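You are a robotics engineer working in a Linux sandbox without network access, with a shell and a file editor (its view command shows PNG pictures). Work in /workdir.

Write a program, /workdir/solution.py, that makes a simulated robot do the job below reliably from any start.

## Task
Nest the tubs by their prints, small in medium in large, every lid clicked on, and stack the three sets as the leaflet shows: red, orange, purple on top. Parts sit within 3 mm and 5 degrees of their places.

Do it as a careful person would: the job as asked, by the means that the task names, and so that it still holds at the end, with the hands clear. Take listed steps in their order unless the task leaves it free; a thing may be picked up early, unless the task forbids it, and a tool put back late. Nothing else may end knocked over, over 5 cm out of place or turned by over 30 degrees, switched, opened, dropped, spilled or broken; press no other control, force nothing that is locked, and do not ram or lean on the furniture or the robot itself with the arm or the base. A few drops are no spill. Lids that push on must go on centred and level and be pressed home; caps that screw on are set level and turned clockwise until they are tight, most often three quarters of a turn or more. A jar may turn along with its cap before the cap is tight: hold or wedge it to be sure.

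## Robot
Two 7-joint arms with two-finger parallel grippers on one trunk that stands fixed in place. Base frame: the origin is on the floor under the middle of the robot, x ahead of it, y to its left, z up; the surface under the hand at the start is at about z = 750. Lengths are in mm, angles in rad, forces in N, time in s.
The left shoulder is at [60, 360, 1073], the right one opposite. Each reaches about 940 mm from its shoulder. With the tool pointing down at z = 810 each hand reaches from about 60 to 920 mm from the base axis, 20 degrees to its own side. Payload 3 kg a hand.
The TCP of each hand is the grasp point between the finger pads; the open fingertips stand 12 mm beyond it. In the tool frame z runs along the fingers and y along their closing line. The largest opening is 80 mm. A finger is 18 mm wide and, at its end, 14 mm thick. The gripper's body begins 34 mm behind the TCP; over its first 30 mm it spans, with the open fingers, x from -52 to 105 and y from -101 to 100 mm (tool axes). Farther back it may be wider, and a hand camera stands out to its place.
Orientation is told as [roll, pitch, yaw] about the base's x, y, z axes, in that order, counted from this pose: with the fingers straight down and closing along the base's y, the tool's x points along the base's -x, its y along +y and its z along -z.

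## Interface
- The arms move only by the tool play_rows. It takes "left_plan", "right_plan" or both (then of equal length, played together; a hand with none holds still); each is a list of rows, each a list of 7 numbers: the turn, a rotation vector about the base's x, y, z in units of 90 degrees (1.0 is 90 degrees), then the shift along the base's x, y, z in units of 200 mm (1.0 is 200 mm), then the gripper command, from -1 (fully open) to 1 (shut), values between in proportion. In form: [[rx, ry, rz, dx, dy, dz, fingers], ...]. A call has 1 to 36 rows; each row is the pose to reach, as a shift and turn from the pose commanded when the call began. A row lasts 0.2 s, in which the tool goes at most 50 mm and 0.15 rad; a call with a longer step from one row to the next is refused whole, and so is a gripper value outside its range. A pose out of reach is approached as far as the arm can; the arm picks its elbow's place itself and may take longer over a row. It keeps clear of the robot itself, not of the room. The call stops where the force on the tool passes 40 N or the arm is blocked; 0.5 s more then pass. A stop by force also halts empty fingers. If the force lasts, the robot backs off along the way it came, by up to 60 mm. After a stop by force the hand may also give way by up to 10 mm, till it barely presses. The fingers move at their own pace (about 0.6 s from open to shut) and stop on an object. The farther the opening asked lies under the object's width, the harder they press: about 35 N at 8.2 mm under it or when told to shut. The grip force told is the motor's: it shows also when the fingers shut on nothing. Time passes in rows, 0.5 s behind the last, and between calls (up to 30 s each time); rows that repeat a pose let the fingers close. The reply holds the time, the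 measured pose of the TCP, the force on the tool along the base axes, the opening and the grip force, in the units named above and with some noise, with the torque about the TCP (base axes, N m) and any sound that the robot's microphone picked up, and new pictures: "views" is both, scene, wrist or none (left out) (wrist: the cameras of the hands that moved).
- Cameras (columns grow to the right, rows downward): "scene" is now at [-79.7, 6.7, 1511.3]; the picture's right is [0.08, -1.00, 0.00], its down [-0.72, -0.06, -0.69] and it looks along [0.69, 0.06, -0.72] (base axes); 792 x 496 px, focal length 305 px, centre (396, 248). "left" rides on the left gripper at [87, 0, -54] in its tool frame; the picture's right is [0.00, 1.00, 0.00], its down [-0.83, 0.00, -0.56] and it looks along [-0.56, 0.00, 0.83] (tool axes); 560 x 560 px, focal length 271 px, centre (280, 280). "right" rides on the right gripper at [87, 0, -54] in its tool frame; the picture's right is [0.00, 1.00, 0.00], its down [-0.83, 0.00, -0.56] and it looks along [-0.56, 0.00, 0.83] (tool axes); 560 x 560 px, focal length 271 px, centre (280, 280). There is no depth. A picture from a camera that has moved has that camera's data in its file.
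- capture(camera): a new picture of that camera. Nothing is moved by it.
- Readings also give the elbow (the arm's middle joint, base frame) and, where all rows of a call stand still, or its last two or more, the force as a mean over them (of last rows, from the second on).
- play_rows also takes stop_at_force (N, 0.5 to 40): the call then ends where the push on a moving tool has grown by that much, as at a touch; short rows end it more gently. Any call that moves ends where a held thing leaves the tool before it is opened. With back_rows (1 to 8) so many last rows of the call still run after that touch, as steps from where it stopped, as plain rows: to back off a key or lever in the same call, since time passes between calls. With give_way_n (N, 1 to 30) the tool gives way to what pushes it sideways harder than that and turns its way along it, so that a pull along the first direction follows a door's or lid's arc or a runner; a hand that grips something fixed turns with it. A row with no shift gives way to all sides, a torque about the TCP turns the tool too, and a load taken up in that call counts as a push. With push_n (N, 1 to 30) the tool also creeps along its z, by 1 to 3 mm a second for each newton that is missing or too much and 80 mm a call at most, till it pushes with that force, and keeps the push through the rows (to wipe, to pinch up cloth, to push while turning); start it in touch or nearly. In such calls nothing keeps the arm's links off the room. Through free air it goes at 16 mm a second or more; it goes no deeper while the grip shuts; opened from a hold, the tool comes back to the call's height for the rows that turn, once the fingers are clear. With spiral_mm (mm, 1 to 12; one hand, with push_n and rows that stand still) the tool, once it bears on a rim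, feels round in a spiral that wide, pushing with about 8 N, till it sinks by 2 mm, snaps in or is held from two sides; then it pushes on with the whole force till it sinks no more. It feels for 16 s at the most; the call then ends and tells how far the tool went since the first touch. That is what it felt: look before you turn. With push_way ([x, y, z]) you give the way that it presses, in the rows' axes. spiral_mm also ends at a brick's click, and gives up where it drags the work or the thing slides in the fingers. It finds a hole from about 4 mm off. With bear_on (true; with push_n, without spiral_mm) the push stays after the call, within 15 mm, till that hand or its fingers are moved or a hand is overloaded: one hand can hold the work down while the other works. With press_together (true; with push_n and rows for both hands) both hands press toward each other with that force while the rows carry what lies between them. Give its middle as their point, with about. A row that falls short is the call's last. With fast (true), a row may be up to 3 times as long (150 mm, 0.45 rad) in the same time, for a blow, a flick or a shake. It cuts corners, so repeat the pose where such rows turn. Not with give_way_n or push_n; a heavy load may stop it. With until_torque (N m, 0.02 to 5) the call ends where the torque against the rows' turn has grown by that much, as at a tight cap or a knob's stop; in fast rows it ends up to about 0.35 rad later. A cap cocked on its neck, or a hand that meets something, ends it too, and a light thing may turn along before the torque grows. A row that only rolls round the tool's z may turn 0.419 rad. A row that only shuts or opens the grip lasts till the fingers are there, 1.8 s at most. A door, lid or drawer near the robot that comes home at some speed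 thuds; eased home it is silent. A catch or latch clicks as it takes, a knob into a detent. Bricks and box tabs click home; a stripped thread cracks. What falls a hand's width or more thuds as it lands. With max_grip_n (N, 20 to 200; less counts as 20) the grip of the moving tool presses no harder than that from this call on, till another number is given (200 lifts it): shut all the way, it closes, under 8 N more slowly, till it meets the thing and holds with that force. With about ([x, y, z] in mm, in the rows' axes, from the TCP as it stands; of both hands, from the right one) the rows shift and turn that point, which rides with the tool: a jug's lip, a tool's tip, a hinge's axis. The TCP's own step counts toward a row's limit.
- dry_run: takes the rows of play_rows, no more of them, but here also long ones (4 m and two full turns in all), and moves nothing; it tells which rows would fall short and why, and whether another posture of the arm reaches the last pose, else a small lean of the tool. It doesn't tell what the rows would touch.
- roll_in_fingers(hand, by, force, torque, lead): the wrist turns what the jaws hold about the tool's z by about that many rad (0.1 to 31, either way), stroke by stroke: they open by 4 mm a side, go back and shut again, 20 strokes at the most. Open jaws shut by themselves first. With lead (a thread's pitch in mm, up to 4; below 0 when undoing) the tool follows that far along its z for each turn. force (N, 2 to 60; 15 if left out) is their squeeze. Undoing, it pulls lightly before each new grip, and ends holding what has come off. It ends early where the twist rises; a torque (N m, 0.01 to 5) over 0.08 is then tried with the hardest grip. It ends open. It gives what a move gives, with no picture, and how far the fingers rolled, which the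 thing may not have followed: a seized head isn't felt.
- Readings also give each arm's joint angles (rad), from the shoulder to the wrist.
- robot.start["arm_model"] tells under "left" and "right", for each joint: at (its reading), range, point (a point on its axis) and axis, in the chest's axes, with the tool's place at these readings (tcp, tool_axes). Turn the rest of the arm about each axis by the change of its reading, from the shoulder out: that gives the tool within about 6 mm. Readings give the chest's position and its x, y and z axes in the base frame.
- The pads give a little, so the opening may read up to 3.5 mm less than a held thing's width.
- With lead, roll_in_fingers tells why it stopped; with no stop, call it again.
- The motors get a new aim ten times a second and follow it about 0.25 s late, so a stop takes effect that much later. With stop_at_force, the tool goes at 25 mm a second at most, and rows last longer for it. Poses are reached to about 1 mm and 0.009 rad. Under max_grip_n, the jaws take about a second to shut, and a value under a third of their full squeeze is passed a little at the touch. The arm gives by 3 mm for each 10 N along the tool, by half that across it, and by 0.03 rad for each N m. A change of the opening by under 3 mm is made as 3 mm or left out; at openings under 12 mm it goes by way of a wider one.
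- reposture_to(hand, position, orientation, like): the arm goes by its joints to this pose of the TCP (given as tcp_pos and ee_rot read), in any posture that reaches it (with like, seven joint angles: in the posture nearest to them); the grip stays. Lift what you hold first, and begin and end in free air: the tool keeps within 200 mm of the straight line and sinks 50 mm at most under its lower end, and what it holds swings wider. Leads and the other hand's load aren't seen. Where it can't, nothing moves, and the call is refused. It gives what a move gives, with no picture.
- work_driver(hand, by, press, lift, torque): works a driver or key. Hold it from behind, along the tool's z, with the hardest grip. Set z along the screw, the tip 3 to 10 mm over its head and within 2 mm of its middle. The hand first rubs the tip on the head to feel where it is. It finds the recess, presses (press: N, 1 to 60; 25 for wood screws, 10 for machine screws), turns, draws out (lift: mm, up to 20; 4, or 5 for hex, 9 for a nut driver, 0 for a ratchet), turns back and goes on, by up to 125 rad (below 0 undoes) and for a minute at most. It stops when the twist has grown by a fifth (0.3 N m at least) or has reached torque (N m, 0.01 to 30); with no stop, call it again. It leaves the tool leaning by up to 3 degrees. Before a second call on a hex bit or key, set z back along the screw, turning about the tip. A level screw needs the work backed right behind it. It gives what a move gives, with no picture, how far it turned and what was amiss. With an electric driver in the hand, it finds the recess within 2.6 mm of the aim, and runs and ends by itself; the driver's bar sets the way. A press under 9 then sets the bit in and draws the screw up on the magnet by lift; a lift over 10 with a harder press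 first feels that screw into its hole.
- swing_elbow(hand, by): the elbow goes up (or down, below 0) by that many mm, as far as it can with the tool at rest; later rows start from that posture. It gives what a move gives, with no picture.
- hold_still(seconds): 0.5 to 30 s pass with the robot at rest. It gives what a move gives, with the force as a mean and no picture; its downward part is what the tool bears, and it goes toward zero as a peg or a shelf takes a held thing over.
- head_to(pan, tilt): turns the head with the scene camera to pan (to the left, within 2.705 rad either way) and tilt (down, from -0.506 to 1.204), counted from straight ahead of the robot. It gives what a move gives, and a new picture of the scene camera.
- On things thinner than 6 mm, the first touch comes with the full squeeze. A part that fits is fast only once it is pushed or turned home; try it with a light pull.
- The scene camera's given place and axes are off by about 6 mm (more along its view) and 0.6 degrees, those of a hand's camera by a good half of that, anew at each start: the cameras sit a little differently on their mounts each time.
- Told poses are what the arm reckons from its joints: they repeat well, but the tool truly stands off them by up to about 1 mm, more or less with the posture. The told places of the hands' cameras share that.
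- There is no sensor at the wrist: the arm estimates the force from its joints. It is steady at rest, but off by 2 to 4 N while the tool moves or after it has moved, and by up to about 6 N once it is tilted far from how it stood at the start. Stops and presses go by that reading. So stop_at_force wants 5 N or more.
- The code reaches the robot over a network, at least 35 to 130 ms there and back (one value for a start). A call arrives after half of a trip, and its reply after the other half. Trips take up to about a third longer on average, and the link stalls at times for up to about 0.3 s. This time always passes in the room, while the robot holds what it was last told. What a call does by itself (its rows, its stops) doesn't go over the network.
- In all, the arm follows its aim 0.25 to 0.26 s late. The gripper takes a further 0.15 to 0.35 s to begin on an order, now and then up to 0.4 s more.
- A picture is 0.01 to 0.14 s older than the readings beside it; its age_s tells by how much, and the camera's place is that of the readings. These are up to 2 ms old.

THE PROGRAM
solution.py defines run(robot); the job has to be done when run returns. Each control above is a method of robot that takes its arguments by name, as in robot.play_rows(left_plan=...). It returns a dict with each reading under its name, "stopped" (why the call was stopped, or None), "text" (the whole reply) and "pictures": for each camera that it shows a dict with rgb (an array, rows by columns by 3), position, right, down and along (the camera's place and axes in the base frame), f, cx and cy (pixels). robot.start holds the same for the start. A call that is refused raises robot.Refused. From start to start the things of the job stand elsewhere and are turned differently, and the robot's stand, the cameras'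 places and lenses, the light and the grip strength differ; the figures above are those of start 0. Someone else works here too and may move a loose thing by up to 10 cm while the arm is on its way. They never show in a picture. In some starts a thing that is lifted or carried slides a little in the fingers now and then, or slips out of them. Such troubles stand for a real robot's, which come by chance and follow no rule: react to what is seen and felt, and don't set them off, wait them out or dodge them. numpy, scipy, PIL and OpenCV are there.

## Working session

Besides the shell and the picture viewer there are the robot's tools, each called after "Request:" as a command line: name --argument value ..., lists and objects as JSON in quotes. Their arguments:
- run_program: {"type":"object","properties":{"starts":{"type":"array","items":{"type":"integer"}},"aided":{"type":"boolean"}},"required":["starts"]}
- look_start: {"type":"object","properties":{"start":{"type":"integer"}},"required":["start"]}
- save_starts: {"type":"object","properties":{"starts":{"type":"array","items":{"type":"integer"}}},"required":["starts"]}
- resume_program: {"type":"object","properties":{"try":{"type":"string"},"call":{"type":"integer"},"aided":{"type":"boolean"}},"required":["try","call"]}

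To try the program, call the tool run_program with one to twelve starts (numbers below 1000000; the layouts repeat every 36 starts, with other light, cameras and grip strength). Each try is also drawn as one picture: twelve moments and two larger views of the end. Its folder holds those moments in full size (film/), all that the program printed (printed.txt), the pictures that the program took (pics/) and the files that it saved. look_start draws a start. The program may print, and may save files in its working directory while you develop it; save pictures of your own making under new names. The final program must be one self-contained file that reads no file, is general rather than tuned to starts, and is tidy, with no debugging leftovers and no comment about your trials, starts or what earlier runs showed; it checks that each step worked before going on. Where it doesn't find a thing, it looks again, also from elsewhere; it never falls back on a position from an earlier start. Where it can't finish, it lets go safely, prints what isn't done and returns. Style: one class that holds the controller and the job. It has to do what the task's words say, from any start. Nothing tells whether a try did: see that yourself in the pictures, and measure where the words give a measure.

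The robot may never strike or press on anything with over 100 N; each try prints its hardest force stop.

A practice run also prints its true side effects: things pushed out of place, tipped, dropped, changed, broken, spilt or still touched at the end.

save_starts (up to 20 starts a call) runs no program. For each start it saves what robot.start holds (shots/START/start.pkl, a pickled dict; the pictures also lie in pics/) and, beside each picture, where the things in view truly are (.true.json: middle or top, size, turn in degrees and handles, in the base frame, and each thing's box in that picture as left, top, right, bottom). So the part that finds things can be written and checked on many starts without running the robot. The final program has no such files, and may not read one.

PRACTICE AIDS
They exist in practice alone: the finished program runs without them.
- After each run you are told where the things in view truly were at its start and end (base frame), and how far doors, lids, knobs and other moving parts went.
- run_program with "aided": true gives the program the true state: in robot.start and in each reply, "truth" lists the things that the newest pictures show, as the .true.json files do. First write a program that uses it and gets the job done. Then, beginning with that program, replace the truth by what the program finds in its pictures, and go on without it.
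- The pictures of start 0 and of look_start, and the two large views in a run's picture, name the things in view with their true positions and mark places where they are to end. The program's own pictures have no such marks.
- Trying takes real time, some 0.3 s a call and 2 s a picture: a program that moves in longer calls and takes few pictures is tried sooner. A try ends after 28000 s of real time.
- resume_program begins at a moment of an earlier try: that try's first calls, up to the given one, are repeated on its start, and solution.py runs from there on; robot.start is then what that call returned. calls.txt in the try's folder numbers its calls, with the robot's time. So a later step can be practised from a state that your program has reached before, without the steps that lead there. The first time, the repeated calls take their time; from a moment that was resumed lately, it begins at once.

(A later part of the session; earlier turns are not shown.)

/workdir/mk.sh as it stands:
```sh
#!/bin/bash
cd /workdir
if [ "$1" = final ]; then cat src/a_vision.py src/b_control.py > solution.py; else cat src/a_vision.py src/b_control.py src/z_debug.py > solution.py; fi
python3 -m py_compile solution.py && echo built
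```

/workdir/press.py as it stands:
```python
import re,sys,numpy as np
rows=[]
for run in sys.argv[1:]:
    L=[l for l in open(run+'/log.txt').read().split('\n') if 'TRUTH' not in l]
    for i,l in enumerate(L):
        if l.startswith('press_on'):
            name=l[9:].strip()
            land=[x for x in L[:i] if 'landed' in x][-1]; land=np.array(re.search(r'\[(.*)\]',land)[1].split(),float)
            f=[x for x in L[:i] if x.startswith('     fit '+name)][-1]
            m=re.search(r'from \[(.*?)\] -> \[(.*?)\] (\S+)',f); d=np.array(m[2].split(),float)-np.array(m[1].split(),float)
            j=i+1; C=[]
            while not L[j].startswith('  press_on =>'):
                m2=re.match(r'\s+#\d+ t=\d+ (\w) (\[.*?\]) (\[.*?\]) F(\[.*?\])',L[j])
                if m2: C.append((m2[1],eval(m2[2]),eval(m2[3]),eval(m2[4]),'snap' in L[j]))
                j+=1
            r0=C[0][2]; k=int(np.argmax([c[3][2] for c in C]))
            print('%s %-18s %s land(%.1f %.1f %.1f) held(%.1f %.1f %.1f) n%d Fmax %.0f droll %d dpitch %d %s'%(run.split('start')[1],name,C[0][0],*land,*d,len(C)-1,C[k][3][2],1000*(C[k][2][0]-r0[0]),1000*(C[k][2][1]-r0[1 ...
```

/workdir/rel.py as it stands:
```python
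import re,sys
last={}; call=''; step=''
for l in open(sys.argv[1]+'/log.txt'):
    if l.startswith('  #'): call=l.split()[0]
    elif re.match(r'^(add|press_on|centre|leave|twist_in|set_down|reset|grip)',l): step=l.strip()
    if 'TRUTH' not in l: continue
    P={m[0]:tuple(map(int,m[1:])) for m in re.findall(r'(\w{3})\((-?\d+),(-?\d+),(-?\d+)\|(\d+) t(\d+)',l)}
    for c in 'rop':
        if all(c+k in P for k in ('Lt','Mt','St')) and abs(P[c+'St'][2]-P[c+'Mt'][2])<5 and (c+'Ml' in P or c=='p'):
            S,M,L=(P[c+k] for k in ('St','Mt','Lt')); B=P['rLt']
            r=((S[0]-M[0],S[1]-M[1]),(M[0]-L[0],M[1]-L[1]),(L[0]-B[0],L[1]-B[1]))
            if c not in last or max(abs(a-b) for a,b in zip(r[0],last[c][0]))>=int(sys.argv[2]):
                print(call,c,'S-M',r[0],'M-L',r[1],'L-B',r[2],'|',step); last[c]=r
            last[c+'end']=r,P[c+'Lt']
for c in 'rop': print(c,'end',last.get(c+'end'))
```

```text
The medium red tub is in place, 0.3 mm from its seat.
The small red tub is in place, 0.5 mm from its seat.
The small red lid is in place, 0.4 mm from its seat.
The medium red lid is in place, 1.1 mm from its seat.
The large red lid is in place, 0.0 mm from its seat.
The large orange tub is in place, 0.2 mm from its seat.
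The medium orange tub is in place, 0.2 mm from its seat.
The small orange tub is in place, 0.9 mm from its seat.
The small orange lid is in place, 0.2 mm from its seat.
The medium orange lid is in place, 0.4 mm from its seat.
The large orange lid is in place, 0.0 mm from its seat.
The large purple tub is in place, 0.4 mm from its seat.
The medium purple tub is in place, 0.4 mm from its seat.
The small purple tub is in place, 1.4 mm from its seat.
The small purple lid is in place, 0.5 mm from its seat.
The medium purple lid is in place, 0.9 mm from its seat.
The large purple lid is in place, 0.0 mm from its seat.
All three sets are nested, closed and stacked.
calls 694 time 897.5 cpu 23

start 107: the program ran to its end; ended at 894 s after 720 calls; force stops 0; side effects: none; picture: runs/035_start107/film.png
truly, at the start (base frame, mm): large printed tub middle [776.0, -27.0, 784.0], turned -54.0 degrees; medium printed tub middle [669.0, 143.0, 778.0], turned -92.0 degrees; small printed tub middle [537.0, 233.0, 772.0], turned -85.0 degrees; large orange print tub middle [707.0, 559.0, 789.0], turned -90.0 degrees; medium orange print tub middle [623.0, 417.0, 783.0], turned -90.0 degrees; small orange print tub middle [476.0, 576.0, 777.0], turned -90.0 degrees; large grape print tub middle [696.0, -355.0, 789.0], turned -87.0 degrees; medium grape print tub middle [604.0, -218.0, 783.0], turned -87.0 degrees; small grape print tub middle [466.0, -385.0, 777.0], turned -87.0 degrees; large lid middle [691.0, 275.0, 755.0], turned -90.0 degrees; medium lid middle [599.0, -58.0, 755.0], turned -92.0 degrees; small lid middle [563.0, 75.0, 755.0], turned -85.0 degrees; large orange lid middle [498.0, 430.0, 760.0], turned -90.0 degrees; medium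 orange lid middle [583.0, 567.0, 760.0], turned -90.0 degrees; small orange lid middle [726.0, 416.0, 760.0], turned -90.0 degrees; large purple lid middle [480.0, -238.0, 760.0], turned -87.0 degrees
truly, at the end (base frame, mm): large printed tub middle [370.0, -21.0, 784.0], turned -50.0 degrees; medium printed tub middle [371.0, -20.0, 781.0], turned -89.0 degrees; large orange print tub middle [370.0, -21.0, 850.0], turned -142.0 degrees; medium orange print tub middle [370.0, -20.0, 847.0], turned -88.0 degrees; large grape print tub middle [370.0, -21.0, 917.0], turned -34.0 degrees; medium grape print tub middle [370.0, -21.0, 914.0], turned -87.0 degrees; small grape print tub middle [370.0, -22.0, 911.0], turned 3.0 degrees; large lid middle [370.0, -21.0, 816.0], turned -159.0 degrees; large orange lid middle [370.0, -21.0, 882.0], turned -88.0 degrees; large purple lid middle [370.0, -21.0, 948.0], turned -87.0 degrees; medium purple lid middle [370.0, -21.0, 939.0], turned 3.0 degrees; small purple lid middle [370.0, -22.0, 930.0], turned -87.0 degrees; porridge oats box middle [532.0, -540.0, 857.0], turned -63.0 degrees; orange tub tray middle [602.0, 493.0, 756.0], turned -90.0 degrees; kitchen scale tare button middle [284.0, 667.0, 769.0], slid to -0.0 (shut 0.0, open 2.0); grape tub tray middle [587.0, -295.0, 756.0], turned -87.0 degrees
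truly, parts that move: kitchen scale tare button slides from 0 (shut) to 2 (open) mm: -0 at the start, -0 to -0 on the way, -0 at the end
The medium red tub is in place, 0.3 mm from its seat.
The small red tub is in place, 0.5 mm from its seat.
The small red lid is in place, 0.2 mm from its seat.
The medium red lid is in place, 0.8 mm from its seat.
The large red lid is in place, 0.0 mm from its seat.
The large orange tub is in place, 0.3 mm from its seat.
The medium orange tub is in place, 0.5 mm from its seat.
The small orange tub is in place, 0.3 mm from its seat.
The small orange lid is in place, 0.9 mm from its seat.
The medium orange lid is in place, 0.9 mm from its seat.
The large orange lid is in place, 0.0 mm from its seat.
The large purple tub is in place, 0.1 mm from its seat.
The medium purple tub is in place, 0.7 mm from its seat.
The small purple tub is in place, 1.0 mm from its seat.
The small purple lid is in place, 0.9 mm from its seat.
The medium purple lid is in place, 0.2 mm from its seat.
The large purple lid is in place, 0.0 mm from its seat.
All three sets are nested, closed and stacked.
calls 720 time 894.4 cpu 22

start 99: the program ran to its end; ended at 892 s after 685 calls; force stops 0; side effects: none; picture: runs/035_start99/film.png
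truly, at the start (base frame, mm): large printed tub middle [821.0, 107.0, 784.0], turned -107.0 degrees; medium printed tub middle [670.0, 238.0, 778.0], turned -90.0 degrees; small printed tub middle [537.0, 360.0, 772.0], turned 3.0 degrees; large orange print tub middle [716.0, 661.0, 789.0], turned -90.0 degrees; medium orange print tub middle [631.0, 519.0, 783.0], turned -90.0 degrees; small orange print tub middle [485.0, 679.0, 777.0], turned -90.0 degrees; large grape print tub middle [671.0, -245.0, 789.0], turned -90.0 degrees; medium grape print tub middle [586.0, -103.0, 783.0], turned -90.0 degrees; small grape print tub middle [440.0, -264.0, 777.0], turned -90.0 degrees; large lid middle [686.0, 366.0, 755.0], turned -91.0 degrees; medium lid middle [606.0, 34.0, 755.0], turned -90.0 degrees; small lid middle [569.0, 148.0, 755.0], turned -86.0 degrees; large orange lid middle [506.0, 533.0, 760.0], turned -90.0 degrees; medium orange lid middle [592.0, 669.0, 760.0], turned -90.0 degrees; small orange lid middle [734.0, 517.0, 760.0], turned -90.0 degrees; large purple lid middle [461.0, -118.0, 760.0], turned -90.0 degrees
truly, at the end (base frame, mm): large printed tub middle [362.0, 102.0, 784.0], turned -104.0 degrees; medium printed tub middle [363.0, 102.0, 781.0], turned -89.0 degrees; large orange print tub middle [362.0, 102.0, 850.0], turned -143.0 degrees; medium orange print tub middle [362.0, 102.0, 847.0], turned -88.0 degrees; large grape print tub middle [362.0, 102.0, 917.0], turned -36.0 degrees; medium grape print tub middle [363.0, 101.0, 914.0], turned -90.0 degrees; small grape print tub middle [363.0, 101.0, 911.0], turned 0.0 degrees; large lid middle [362.0, 102.0, 816.0], turned -108.0 degrees; large orange lid middle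 [362.0, 102.0, 882.0], turned -89.0 degrees; large purple lid middle [362.0, 102.0, 948.0], turned -90.0 degrees; medium purple lid middle [363.0, 101.0, 939.0], turned 0.0 degrees; small purple lid middle [363.0, 101.0, 930.0], turned -90.0 degrees; porridge oats box middle [532.0, -440.0, 857.0], turned -63.0 degrees; orange tub tray middle [610.0, 595.0, 756.0], turned -90.0 degrees; grape tub tray middle [565.0, -179.0, 756.0], turned -90.0 degrees; kitchen scale tare button middle [284.0, 767.0, 769.0], slid to -0.0 (shut 0.0, open 2.0)
truly, parts that move: kitchen scale tare button slides from 0 (shut) to 2 (open) mm: -0 at the start, -0 to -0 on the way, -0 at the end
The medium red tub is in place, 0.8 mm from its seat.
The small red tub is in place, 0.6 mm from its seat.
The small red lid is in place, 0.7 mm from its seat.
The medium red lid is in place, 0.7 mm from its seat.
The large red lid is in place, 0.0 mm from its seat.
The large orange tub is in place, 0.6 mm from its seat.
The medium orange tub is in place, 0.3 mm from its seat.
The small orange tub is in place, 0.6 mm from its seat.
The small orange lid is in place, 0.5 mm from its seat.
The medium orange lid is in place, 0.6 mm from its seat.
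The large orange lid is in place, 0.0 mm from its seat.
The large purple tub is in place, 0.5 mm from its seat.
The medium purple tub is in place, 1.3 mm from its seat.
The small purple tub is in place, 0.8 mm from its seat.
The small purple lid is in place, 0.7 mm from its seat.
The medium purple lid is in place, 0.6 mm from its seat.
The large purple lid is in place, 0.0 mm from its seat.
All three sets are nested, closed and stacked.
calls 685 time 892.3 cpu 23
```

```bash
cd /workdir; for d in runs/035_start*; do python3 rel.py $d 9 | tail -3 | cut -c1-330; done; python3 press.py runs/035* | tail -12 | cut -c1-200; grep -c "^put_back" runs/035*/log.txt | tr '\n' ' '; grep -c "^press_on" runs/035*/log.txt | tr '\n' ' '; grep -c "^set_again" runs/035*/log.txt | tr '\n' ' '
```

```text
r end (((1, 1), (1, 0), (0, 0)), (360, -28, 784, 68, 0))
o end (((1, 1), (0, 0), (0, 0)), (360, -28, 850, 68, 0))
p end (((1, -1), (0, -1), (0, 0)), (360, -28, 917, 68, 0))
r end (((1, 0), (0, 0), (0, 0)), (381, -91, 784, 68, 0))
o end (((0, 0), (0, 1), (0, 0)), (381, -91, 850, 68, 0))
p end (((1, -1), (0, 0), (0, 0)), (381, -91, 917, 68, 0))
r end (((1, 0), (-1, -1), (0, 0)), (487, -70, 784, 68, 0))
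o end (((-1, -1), (0, 0), (0, 0)), (487, -70, 850, 68, 0))
p end (((0, 1), (0, -1), (0, 0)), (487, -70, 917, 68, 0))
r end (((0, 1), (-1, -1), (0, 0)), (373, -6, 784, 68, 0))
o end (((0, 0), (0, -1), (0, 0)), (373, -6, 850, 68, 0))
p end (((0, 0), (0, 0), (0, 0)), (373, -6, 917, 68, 0))
r end (((0, 0), (0, 0), (0, 0)), (434, -70, 784, 68, 0))
o end (((0, 0), (1, 2), (0, 0)), (434, -70, 850, 69, 0))
p end (((1, 0), (-1, 0), (0, 0)), (434, -70, 917, 68, 0))
r end (((0, -1), (2, -1), (0, 0)), (376, -38, 784, 68, 0))
o end (((1, 0), (1, -2), (0, 0)), (376, -38, 850, 68, 0))
p end (((1, -1), (1, 0), (0, 0)), (376, -38, 917, 69, 0))
r end (((1, 0), (-1, 1), (0, 0)), (386, 101, 784, 68, 0))
o end (((1, 0), (0, -1), (0, 0)), (386, 101, 850, 68, 0))
p end (((0, 0), (0, -1), (0, 0)), (386, 101, 917, 68, 0))
r end (((0, 0), (1, 1), (0, 0)), (370, -21, 784, 68, 0))
o end (((2, 0), (0, 1), (0, 0)), (370, -21, 850, 68, 0))
p end (((0, -1), (0, 0), (0, 0)), (370, -21, 917, 68, 0))
r end (((1, -1), (0, 0), (0, 0)), (441, -39, 784, 68, 0))
o end (((0, 0), (0, 1), (0, 0)), (441, -39, 850, 68, 0))
p end (((0, -1), (0, 0), (0, 0)), (441, -39, 917, 69, 0))
r end (((0, 0), (1, 0), (0, 0)), (369, -20, 784, 68, 0))
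o end (((0, 0), (0, 1), (0, 0)), (369, -20, 850, 68, 0))
p end (((1, -1), (1, -1), (0, 0)), (369, -20, 917, 68, 0))
r end (((-1, 0), (1, 0), (0, 0)), (383, 43, 784, 68, 0))
o end (((1, 0), (0, 0), (0, 0)), (383, 43, 850, 68, 0))
p end (((0, 0), (0, -1), (0, 0)), (383, 43, 917, 68, 0))
r end (((-1, 0), (1, 0), (0, 0)), (362, 102, 784, 68, 0))
o end (((0, 0), (0, 0), (0, 0)), (362, 102, 850, 68, 0))
p end (((0, 0), (1, -1), (0, 0)), (362, 102, 917, 69, 0))
88 small purple lid   r land(0.8 0.2 6.7) held(-0.7 0.5 -1.9) n8 Fmax 20 droll 5 dpitch -5 snap
88 medium purple lid  r land(-0.3 0.5 6.6) held(-1.0 0.4 -2.4) n8 Fmax 20 droll 3 dpitch -7 snap
88 large purple lid   r land(0.1 -0.0 5.8) held(-0.0 0.5 -1.9) n7 Fmax 17 droll 5 dpitch -4 snap
99 small red lid      l land(0.2 -0.2 4.2) held(0.1 -0.1 -0.1) n6 Fmax 23 droll -4 dpitch -5 snap
99 medium red lid     l land(1.0 0.1 3.9) held(0.2 -0.3 -0.3) n3 Fmax 13 droll 0 dpitch 2 snap
99 large red lid      l land(0.7 -0.2 3.6) held(0.1 -0.3 0.3) n3 Fmax 14 droll 0 dpitch 0 snap
99 small orange lid   l land(0.8 -0.6 4.8) held(1.6 -0.5 -2.0) n6 Fmax 19 droll 0 dpitch -6 snap
99 medium orange lid  l land(-0.2 -0.3 5.0) held(0.6 -0.2 -1.4) n7 Fmax 22 droll 4 dpitch -6 snap
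99 large orange lid   l land(0.6 0.2 5.1) held(1.2 -0.7 -1.1) n4 Fmax 14 droll 0 dpitch -2 snap
99 small purple lid   r land(0.6 -0.3 5.5) held(-0.1 -0.3 -2.2) n8 Fmax 18 droll 4 dpitch -6 snap
99 medium purple lid  r land(0.3 0.5 5.8) held(0.6 -0.4 -1.3) n8 Fmax 18 droll 5 dpitch -6 snap
99 large purple lid   r land(0.5 0.0 5.3) held(-0.2 -0.2 -2.4) n5 Fmax 12 droll -1 dpitch -1 snap
runs/035_start100/log.txt:0 runs/035_start101/log.txt:0 runs/035_start102/log.txt:0 runs/035_start103/log.txt:0 runs/035_start104/log.txt:0 runs/035_start105/log.txt:0 runs/035_start106/log.txt:0 runs/035_start107/log.txt:0 runs/035_start42/log.txt:0 runs/035_start82/log.txt:0 runs/035_start88/log.txt:0 runs/035_start99/log.txt:0 runs/035_start100/log.txt:9 runs/035_start101/log.txt:9 runs/035_start102/log.txt:10 runs/035_start103/log.txt:9 runs/035_start104/log.txt:9 runs/035_start105/log.txt:9 runs/035_start106/log.txt:9 runs/035_start107/log.txt:9 runs/035_start42/log.txt:9 runs/035_start82/log.txt:9 runs/035_start88/log.txt:9 runs/035_start99/log.txt:9 runs/035_start100/log.txt:1 runs/035_start101/log.txt:3 runs/035_start102/log.txt:4 runs/035_start103/log.txt:2 runs/035_start104/log.txt:2 runs/035_start105/log.txt:3 runs/035_start106/log.txt:1 runs/035_start107/log.txt:3 runs/035_start42/log.txt:2 runs/035_start82/log.txt:1 runs/035_start88/log.txt:3 runs/035_start99/log.txt:1 
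```

View /workdir/runs/035_start105/film.png

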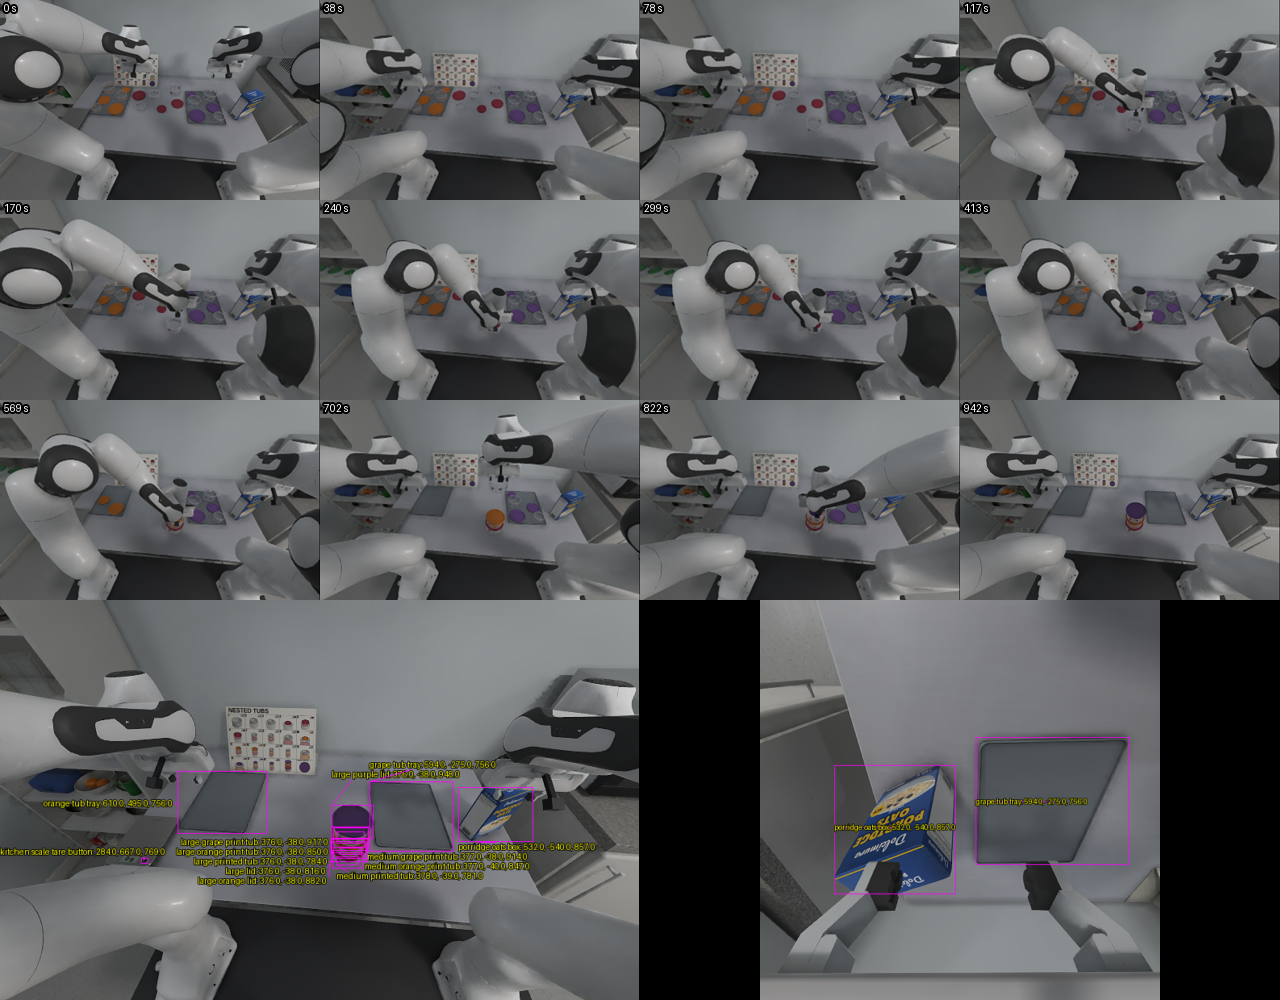

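View /workdir/start0/pics/000_scene.png

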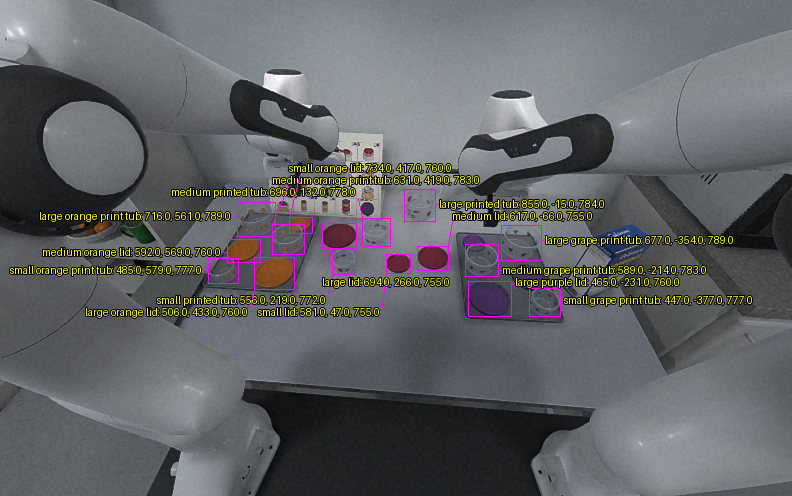

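```bash
cd /workdir && cp src/b_control.py src/b_control_v035.py && cp src/a_vision.py src/a_vision_v035.py && ./mk.sh final && awk 'length>120{print FILENAME": "FNR": "length}' solution.py; python3 -m pyflakes solution.py 2>&1 | head; wc -l solution.py; grep -n "open(\|truth\|pickle\|_log" solution.py; python3 press.py runs/035* | awk '{for(i=1;i<=NF;i++) if($i=="Fmax") print $(i+1), $0}' | sort -n | tail -5 | cut -c1-150; grep -n "^press_on" -A14 runs/035_start102/log.txt | grep -v TRUTH | grep -B12 -A3 "make_fast => False" | cut -c1-140 | head -30
```

```text
built
python3.13: No module named pyflakes
981 solution.py
23 99 small red lid      l land(0.2 -0.2 4.2) held(0.1 -0.1 -0.1) n6 Fmax 23 droll -4 dpitch -5 snap
24 103 small orange lid   l land(0.5 0.3 5.8) held(0.2 -0.2 -2.5) n8 Fmax 24 droll -2 dpitch -4 snap
25 103 large red lid      l land(0.3 -0.4 3.7) held(0.6 -0.3 -1.0) n7 Fmax 25 droll 0 dpitch -3 snap
32 104 large red lid      l land(0.1 -0.2 2.6) held(-0.2 -0.5 -0.9) n10 Fmax 32 droll -2 dpitch -9 NO
34 102 large red lid      l land(-0.5 -0.6 6.1) held(-0.4 -0.2 -0.7) n10 Fmax 34 droll 21 dpitch -14 NO
```

```bash
cd /workdir && awk '/^bring large red lid/{p=1} /^add large orange tub/{p=0} p' runs/035_start104/log.txt | sed -E 's/TRUTH.*(rLl\([^)]*\)).*/T \1/' | grep -v "TRUTH" | sed -E 's/q\[[^]]*\]//' | cut -c1-190 | head -60; echo; awk '/^bring large red lid/{p=1} /^add large orange tub/{p=0} p' runs/035_start102/log.txt | sed -E 's/TRUTH (rLt\([^)]*\)).*(rLl\([^)]*\)).*/T \1 \2/' | grep -v "TRUTH" | sed -E 's/q\[[^]]*\]//' | grep "fit\|landed\|hang\|heard\|=>\|  T " | cut -c1-170 | head -50
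```

```text
bring large red lid
find_stack large red tub 
  #250 t=320 l [712.7, 223.8, 973.1] [-0.002, -0.005, 1.257] F[0.3, 0.7, 1.4] w74.8 0.0   
  #251 t=322 l [500.9, -68.5, 972.8] [0.0, 0.006, -0.005] F[0.0, 0.7, -1.8] w74.8 0.1   
  #252 capture pic65
     fit large red tub from [432.09 -69.24 749.99] -> [431.64 -69.49 750.34] 1.0 ('TRUE', [432.0, -69.0], [750.0, 818.0], 0)
  find_stack => 
  #253 t=323 l [432.4, -69.0, 972.5] [-0.003, 0.002, 0.0] F[2.0, 0.0, 1.0] w74.8 0.0   
       T rLl(433,-69,960|11 t0 y-160)
  #254 t=324 l [432.3, -69.0, 847.8] [-0.003, 0.004, 0.0] F[-1.2, 0.5, 0.5] w74.8 0.0   
       T rLl(432,-69,835|10 t0 y-160)
still_held
  #255 capture pic66
       T rLl(432,-69,835|11 t0 y-160)
     fit large red lid from [432.3 -69.  830.5] -> [432.13 -69.53 829.62] 1.0 ('TRUE', [432.0, -69.0], [829.0, 840.0], 0)
  still_held => True
     hang [ -0.08  -0.   -17.6 ]
set_down large red lid
  #256 t=326 l [431.6, -69.3, 837.3] [-0.003, 0.002, -0.002] F[-1.2, 1.3, 2.8] w74.8 0.1   
       T rLl(432,-69,825|11 t0 y-160)
  #257 t=328 l [431.8, -69.7, 831.3] [-0.003, 0.004, -0.002] F[-0.2, 0.5, 0.2] w74.8 0.0   stopped in row 9 (left hand): the force on the tool changed by as much heard: snap
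       T rLl(432,-69,819|9 t0 y-160)
  set_down => True
     landed [ 0.08 -0.21  2.56]
make_fast large red lid
press_on large red lid
  #258 t=329 l [432.1, -69.6, 829.8] [-0.003, 0.002, -0.002] F[-0.1, 0.3, 0.5] w74.8 0.1   
       T rLl(432,-69,817|10 t0 y-160)
  #259 t=330 l [431.9, -69.7, 828.4] [-0.003, 0.002, -0.002] F[0.1, -1.1, 1.3] w74.8 0.1   
       T rLl(432,-69,816|10 t0 y-160)
  #260 t=331 l [432.0, -70.0, 828.2] [-0.002, 0.002, -0.002] F[-0.9, -0.4, 6.0] w75.1 0.1   
       T rLl(432,-70,816|9 t0 y-160)
  #261 t=332 l [432.1, -70.1, 828.1] [-0.003, 0.0, -0.002] F[0.3, -1.4, 8.9] w75.1 0.0   
  #262 t=334 l [432.1, -70.2, 828.0] [-0.004, -0.002, -0.002] F[-0.4, -0.3, 13.0] w75.1 0.0   
       T rLl(432,-70,815|9 t0 y-160)
  #263 t=335 l [432.5, -70.4, 828.2] [-0.004, -0.002, -0.002] F[-1.8, 1.1, 17.2] w75.1 0.1   
       T rLl(432,-70,815|9 t0 y-160)
  #264 t=336 l [432.7, -70.5, 828.1] [-0.004, -0.003, -0.002] F[-2.1, 0.0, 20.6] w75.1 0.2   
       T rLl(433,-70,815|9 t0 y-160)
  #265 t=337 l [432.8, -70.7, 828.0] [-0.004, -0.003, 0.0] F[-1.2, 1.2, 24.4] w75.1 0.1   
       T rLl(433,-70,815|9 t0 y-160)
  #266 t=338 l [432.9, -70.8, 828.0] [-0.005, -0.007, 0.0] F[0.2, -0.2, 27.6] w75.1 0.0   
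       T rLl(433,-71,815|10 t0 y-160)
  #267 t=339 l [432.9, -70.8, 827.9] [-0.005, -0.007, 0.0] F[0.0, -1.2, 31.8] w75.1 0.1   
       T rLl(433,-71,815|10 t0 y-160)
  #268 t=341 l [432.1, -69.9, 828.9] [-0.003, 0.002, -0.002] F[-1.0, -1.0, -0.9] w74.8 0.0   
       T rLl(432,-69,816|10 t0 y-160)
  press_on => None
  make_fast => True
     landed [-281.32 -293.77    0.16]
  bring => True
leave large red lid
  #269 t=342 l [432.1, -69.9, 829.6] [-0.003, 0.002, -0.002] F[-1.2, 1.1, 2.1] w71.9 0.1   
       T rLl(432,-70,816|9 t0 y-160)
  #270 t=343 l [432.3, -69.7, 831.5] [-0.003, 0.002, -0.002] F[-0.4, 1.8, 0.7] w71.9 0.0   
  #271 t=345 l [432.3, -69.8, 831.5] [-0.003, 0.002, -0.002] F[-0.4, 2.1, 0.7] w65.8 0.0   
  #272 t=346 l [432.1, -69.5, 851.7] [-0.003, 0.002, -0.002] F[0.7, 0.4, 0.0] w65.8 0.1   
  leave => None
true_up large red lid
inspect large red lid

     fit large red tub from [483.79 -68.78 750.09] -> [483.08 -69.66 750.73] 1.0 ('TRUE', [484.0, -68.0], [750.0, 818.0], 0)
  find_stack => 
       T rLt(484,-68,784|68 t0 y-173) rLl(483,-70,960|10 t0 y-159)
       T rLt(484,-68,784|68 t0 y-173) rLl(483,-69,833|10 t0 y-159)
     fit large red lid from [482.5 -69.4 829.5] -> [482.13 -69.62 828.76] 1.0 ('TRUE', [483.0, -69.0], [828.0, 838.0], 0)
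  still_held => True
     hang [ -0.27  -0.   -17.9 ]
       T rLt(484,-68,784|68 t0 y-173) rLl(483,-70,824|10 t0 y-159)
  #263 t=330 l [482.9, -70.3, 835.5] [0.002, 0.002, 0.0] F[-1.2, -0.4, 1.3] w74.8 0.1   stopped in row 5 (left hand): the force on the tool changed by as much
       T rLt(484,-68,784|68 t0 y-173) rLl(483,-70,823|10 t0 y-159)
  set_down => True
     landed [-0.45 -0.64  6.07]
       T rLt(484,-68,784|68 t0 y-173) rLl(484,-70,822|11 t0 y-159)
       T rLt(484,-68,784|68 t0 y-173) rLl(484,-70,822|11 t1 y-159)
       T rLt(485,-68,784|68 t0 y-173) rLl(484,-70,822|12 t1 y-159)
       T rLt(485,-68,784|68 t0 y-173) rLl(484,-70,822|13 t1 y-159)
       T rLt(485,-69,784|68 t0 y-173) rLl(484,-71,821|15 t2 y-159)
       T rLt(485,-69,784|68 t0 y-173) rLl(484,-70,821|15 t2 y-159)
       T rLt(485,-69,784|68 t0 y-173) rLl(484,-71,821|16 t2 y-159)
       T rLt(485,-69,784|69 t0 y-173) rLl(485,-71,821|16 t2 y-159)
       T rLt(485,-69,784|68 t0 y-173) rLl(484,-70,822|11 t1 y-159)
  press_on => None
  make_fast => False
     landed [-0.15 -0.74  5.87]
       T rLt(485,-69,784|68 t0 y-173) rLl(483,-70,836|10 t0 y-159)
       T rLt(485,-69,784|68 t0 y-173) rLl(484,-69,960|10 t0 y-159)
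     fit large red tub from [483.08 -69.66 750.73] -> [483.8  -69.32 750.21] 1.0 ('TRUE', [485.0, -69.0], [750.0, 818.0], 0)
  find_stack => 
       T rLt(485,-69,784|68 t0 y-173) rLl(484,-69,960|10 t0 y-159)
       T rLt(485,-69,784|68 t0 y-173) rLl(484,-69,834|10 t0 y-159)
       T rLt(485,-69,784|68 t0 y-173) rLl(485,-69,834|10 t0 y-159)
     fit large red lid from [483.9 -68.9 830.1] -> [483.81 -69.23 829.83] 1.0 ('TRUE', [485.0, -69.0], [829.0, 839.0], 0)
  still_held => True
     hang [ -0.04  -0.   -17.9 ]
       T rLt(485,-69,784|68 t0 y-173) rLl(484,-68,825|10 t0 y-159)
  #283 t=353 l [484.3, -68.2, 832.4] [-0.002, 0.002, 0.0] F[-3.6, 0.7, 0.2] w74.8 0.1   stopped in row 8 (left hand): the force on the tool changed by as much
       T rLt(485,-68,784|68 t0 y-173) rLl(485,-68,820|9 t0 y-159)
  set_down => True
     landed [0.46 1.12 3.49]
       T rLt(485,-68,784|68 t0 y-173) rLl(485,-68,819|9 t0 y-159)
       T rLt(485,-68,784|68 t0 y-173) rLl(485,-68,819|9 t0 y-159)
  #287 t=357 l [484.1, -68.3, 828.4] [-0.002, -0.002, 0.0] F[-1.4, -0.7, 9.3] w74.8 0.0    heard: snap
       T rLt(485,-68,784|68 t0 y-173) rLl(485,-68,816|9 t0 y-159)
       T rLt(484,-68,784|68 t0 y-173) rLl(484,-68,816|9 t0 y-159)
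  press_on => None
  make_fast => True
     landed [-289.2  -294.77   -0.31]
  bring => True
       T rLt(484,-68,784|68 t0 y-173) rLl(484,-68,816|9 t0 y-159)
  leave => None
```

Request:
run_program --starts '[2016,3025,4034,5043,6052,7061,8071,9080,10089,11099,12108,13117]'

```text
start 2016: the program ran to its end; ended at 943 s after 728 calls; force stops 0; side effects: none; picture: runs/036_start2016/film.png
truly, at the start (base frame, mm): large printed tub middle [855.0, -15.0, 784.0], turned 15.0 degrees; medium printed tub middle [696.0, 132.0, 778.0], turned -94.0 degrees; small printed tub middle [556.0, 219.0, 772.0], turned -23.0 degrees; large orange print tub middle [716.0, 561.0, 789.0], turned -90.0 degrees; medium orange print tub middle [631.0, 419.0, 783.0], turned -90.0 degrees; small orange print tub middle [485.0, 579.0, 777.0], turned -90.0 degrees; large grape print tub middle [677.0, -354.0, 789.0], turned -89.0 degrees; medium grape print tub middle [589.0, -214.0, 783.0], turned -89.0 degrees; small grape print tub middle [447.0, -377.0, 777.0], turned -89.0 degrees; large lid middle [694.0, 266.0, 755.0], turned -94.0 degrees; medium lid middle [617.0, -66.0, 755.0], turned -94.0 degrees; small lid middle [581.0, 47.0, 755.0], turned -91.0 degrees; large orange lid middle [506.0, 433.0, 760.0], turned -90.0 degrees; medium orange lid middle [592.0, 569.0, 760.0], turned -90.0 degrees; small orange lid middle [734.0, 417.0, 760.0], turned -90.0 degrees; large purple lid middle [465.0, -231.0, 760.0], turned -89.0 degrees
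truly, at the end (base frame, mm): large printed tub middle [369.0, 0.0, 784.0], turned 19.0 degrees; large orange print tub middle [369.0, 0.0, 850.0], turned -143.0 degrees; medium orange print tub middle [370.0, 0.0, 847.0], turned -89.0 degrees; large grape print tub middle [368.0, 0.0, 917.0], turned -37.0 degrees; medium grape print tub middle [369.0, 0.0, 914.0], turned -89.0 degrees; large lid middle [369.0, 0.0, 816.0], turned -160.0 degrees; large orange lid middle [369.0, 0.0, 882.0], turned -90.0 degrees; large purple lid middle [368.0, 0.0, 948.0], turned -89.0 degrees; medium purple lid middle [368.0, 0.0, 939.0], turned 1.0 degrees; small purple lid middle [369.0, -1.0, 930.0], turned -89.0 degrees; porridge oats box middle [532.0, -540.0, 857.0], turned -63.0 degrees; orange tub tray middle [610.0, 495.0, 756.0], turned -90.0 degrees; kitchen scale tare button middle [284.0, 667.0, 769.0], slid to -0.0 (shut 0.0, open 2.0); grape tub tray middle [570.0, -291.0, 756.0], turned -89.0 degrees; kitchen scale middle [370.0, 722.0, 759.0], turned -90.0 degrees
truly, parts that move: kitchen scale tare button slides from 0 (shut) to 2 (open) mm: -0 at the start, -0 to -0 on the way, -0 at the end
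The medium red tub is in place, 0.7 mm from its seat.
The small red tub is in place, 0.4 mm from its seat.
The small red lid is in place, 0.4 mm from its seat.
The medium red lid is in place, 0.5 mm from its seat.
The large red lid is in place, 0.0 mm from its seat.
The large orange tub is in place, 0.5 mm from its seat.
The medium orange tub is in place, 0.1 mm from its seat.
The small orange tub is in place, 0.6 mm from its seat.
The small orange lid is in place, 0.6 mm from its seat.
The medium orange lid is in place, 0.8 mm from its seat.
The large orange lid is in place, 0.0 mm from its seat.
The large purple tub is in place, 0.3 mm from its seat.
The medium purple tub is in place, 1.0 mm from its seat.
The small purple tub is in place, 0.7 mm from its seat.
The small purple lid is in place, 0.8 mm from its seat.
The medium purple lid is in place, 0.3 mm from its seat.
The large purple lid is in place, 0.0 mm from its seat.
All three sets are nested, closed and stacked.

start 3025: the program ran to its end; ended at 849 s after 687 calls; force stops 0; side effects: none; picture: runs/036_start3025/film.png
truly, at the start (base frame, mm): large printed tub middle [856.0, -41.0, 784.0], turned -76.0 degrees; medium printed tub middle [770.0, 138.0, 778.0], turned -90.0 degrees; small printed tub middle [630.0, 255.0, 772.0], turned 2.0 degrees; large orange print tub middle [816.0, 561.0, 789.0], turned -90.0 degrees; medium orange print tub middle [731.0, 419.0, 783.0], turned -90.0 degrees; small orange print tub middle [585.0, 579.0, 777.0], turned -90.0 degrees; large grape print tub middle [799.0, -347.0, 789.0], turned -92.0 degrees; medium grape print tub middle [719.0, -202.0, 783.0], turned -92.0 degrees; small grape print tub middle [568.0, -357.0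, 777.0], turned -92.0 degrees; large lid middle [774.0, 268.0, 755.0], turned -90.0 degrees; medium lid middle [706.0, -66.0, 755.0], turned -90.0 degrees; small lid middle [663.0, 48.0, 755.0], turned -87.0 degrees; large orange lid middle [606.0, 433.0, 760.0], turned -90.0 degrees; medium orange lid middle [692.0, 569.0, 760.0], turned -90.0 degrees; small orange lid middle [834.0, 417.0, 760.0], turned -90.0 degrees; large purple lid middle [593.0, -212.0, 760.0], turned -92.0 degrees
truly, at the end (base frame, mm): large printed tub middle [474.0, -20.0, 784.0], turned -73.0 degrees; medium printed tub middle [474.0, -20.0, 781.0], turned -89.0 degrees; large orange print tub middle [474.0, -20.0, 850.0], turned -91.0 degrees; medium orange print tub middle [474.0, -20.0, 847.0], turned -90.0 degrees; large grape print tub middle [474.0, -20.0, 917.0], turned -37.0 degrees; medium grape print tub middle [474.0, -20.0, 914.0], turned -92.0 degrees; small grape print tub middle [474.0, -20.0, 911.0], turned -3.0 degrees; large lid middle [474.0, -20.0, 816.0], turned -161.0 degrees; large orange lid middle [474.0, -20.0, 882.0], turned -90.0 degrees; large purple lid middle [474.0, -20.0, 948.0], turned -92.0 degrees; medium purple lid middle [474.0, -20.0, 939.0], turned -2.0 degrees; small purple lid middle [474.0, -20.0, 930.0], turned -93.0 degrees; porridge oats box middle [632.0, -540.0, 857.0], turned -63.0 degrees; kitchen scale tare button middle [384.0, 667.0, 769.0], slid to -0.0 (shut 0.0, open 2.0); kitchen scale middle [470.0, 722.0, 759.0], turned -90.0 degrees; orange tub tray middle [710.0, 495.0, 756.0], turned -90.0 degrees
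truly, parts that move: kitchen scale tare button slides from 0 (shut) to 2 (open) mm: -0 at the start, -0 to -0 on the way, -0 at the end
The medium red tub is in place, 0.4 mm from its seat.
The small red tub is in place, 0.5 mm from its seat.
The small red lid is in place, 0.4 mm from its seat.
The medium red lid is in place, 0.5 mm from its seat.
The large red lid is in place, 0.0 mm from its seat.
The large orange tub is in place, 0.4 mm from its seat.
The medium orange tub is in place, 1.0 mm from its seat.
The small orange tub is in place, 0.5 mm from its seat.
The small orange lid is in place, 0.3 mm from its seat.
The medium orange lid is in place, 0.5 mm from its seat.
The large orange lid is in place, 0.0 mm from its seat.
The large purple tub is in place, 0.3 mm from its seat.
The medium purple tub is in place, 0.8 mm from its seat.
The small purple tub is in place, 0.4 mm from its seat.
The small purple lid is in place, 0.1 mm from its seat.
The medium purple lid is in place, 0.5 mm from its seat.
The large purple lid is in place, 0.0 mm from its seat.
All three sets are nested, closed and stacked.

start 4034: the program ran to its end; ended at 875 s after 713 calls; force stops 0; side effects: none; picture: runs/036_start4034/film.png
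truly, at the start (base frame, mm): large printed tub middle [843.0, 2.0, 784.0], turned 62.0 degrees; medium printed tub middle [681.0, 136.0, 778.0], turned -93.0 degrees; small printed tub middle [534.0, 216.0, 772.0], turned -177.0 degrees; large orange print tub middle [716.0, 561.0, 789.0], turned -90.0 degrees; medium orange print tub middle [631.0, 419.0, 783.0], turned -90.0 degrees; small orange print tub middle [485.0, 579.0, 777.0], turned -90.0 degrees; large grape print tub middle [714.0, -350.0, 789.0], turned -89.0 degrees; medium grape print tub middle [627.0, -210.0, 783.0], turned -89.0 degrees; small grape print tub middle [483.0, -372.0, 777.0], turned -89.0 degrees; large lid middle [685.0, 271.0, 755.0], turned -84.0 degrees; medium lid middle [607.0, -64.0, 755.0], turned -93.0 degrees; small lid middle [579.0, 43.0, 755.0], turned -90.0 degrees; large orange lid middle [506.0, 433.0, 760.0], turned -90.0 degrees; medium orange lid middle [592.0, 569.0, 760.0], turned -90.0 degrees; small orange lid middle [734.0, 417.0, 760.0], turned -90.0 degrees; large purple lid middle [502.0, -226.0, 760.0], turned -89.0 degrees
truly, at the end (base frame, mm): large printed tub middle [388.0, -30.0, 784.0], turned 63.0 degrees; large orange print tub middle [388.0, -30.0, 850.0], turned -142.0 degrees; medium orange print tub middle [388.0, -30.0, 847.0], turned -89.0 degrees; large grape print tub middle [388.0, -30.0, 917.0], turned -34.0 degrees; medium grape print tub middle [387.0, -31.0, 914.0], turned -89.0 degrees; small grape print tub middle [387.0, -32.0, 911.0], turned 1.0 degrees; large lid middle [388.0, -30.0, 816.0], turned -158.0 degrees; large orange lid middle [388.0, -30.0, 882.0], turned -89.0 degrees; large purple lid middle [387.0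, -30.0, 948.0], turned -89.0 degrees; medium purple lid middle [387.0, -31.0, 939.0], turned 1.0 degrees; small purple lid middle [387.0, -32.0, 930.0], turned -89.0 degrees; porridge oats box middle [532.0, -540.0, 857.0], turned -63.0 degrees; orange tub tray middle [610.0, 495.0, 756.0], turned -90.0 degrees; kitchen scale tare button middle [284.0, 667.0, 769.0], slid to -0.0 (shut 0.0, open 2.0); grape tub tray middle [607.0, -286.0, 756.0], turned -89.0 degrees; kitchen scale middle [370.0, 722.0, 759.0], turned -90.0 degrees
truly, parts that move: kitchen scale tare button slides from 0 (shut) to 2 (open) mm: -0 at the start, -0 to -0 on the way, -0 at the end
The medium red tub is in place, 0.5 mm from its seat.
The small red tub is in place, 0.7 mm from its seat.
The small red lid is in place, 0.3 mm from its seat.
The medium red lid is in place, 1.0 mm from its seat.
The large red lid is in place, 0.0 mm from its seat.
The large orange tub is in place, 0.3 mm from its seat.
The medium orange tub is in place, 0.8 mm from its seat.
The small orange tub is in place, 1.2 mm from its seat.
The small orange lid is in place, 0.6 mm from its seat.
The medium orange lid is in place, 0.8 mm from its seat.
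The large orange lid is in place, 0.0 mm from its seat.
The large purple tub is in place, 0.3 mm from its seat.
The medium purple tub is in place, 0.7 mm from its seat.
The small purple tub is in place, 0.4 mm from its seat.
The small purple lid is in place, 0.7 mm from its seat.
The medium purple lid is in place, 1.1 mm from its seat.
The large purple lid is in place, 0.0 mm from its seat.
All three sets are nested, closed and stacked.

start 5043: the program ran to its end; ended at 869 s after 674 calls; force stops 0; side effects: none; picture: runs/036_start5043/film.png
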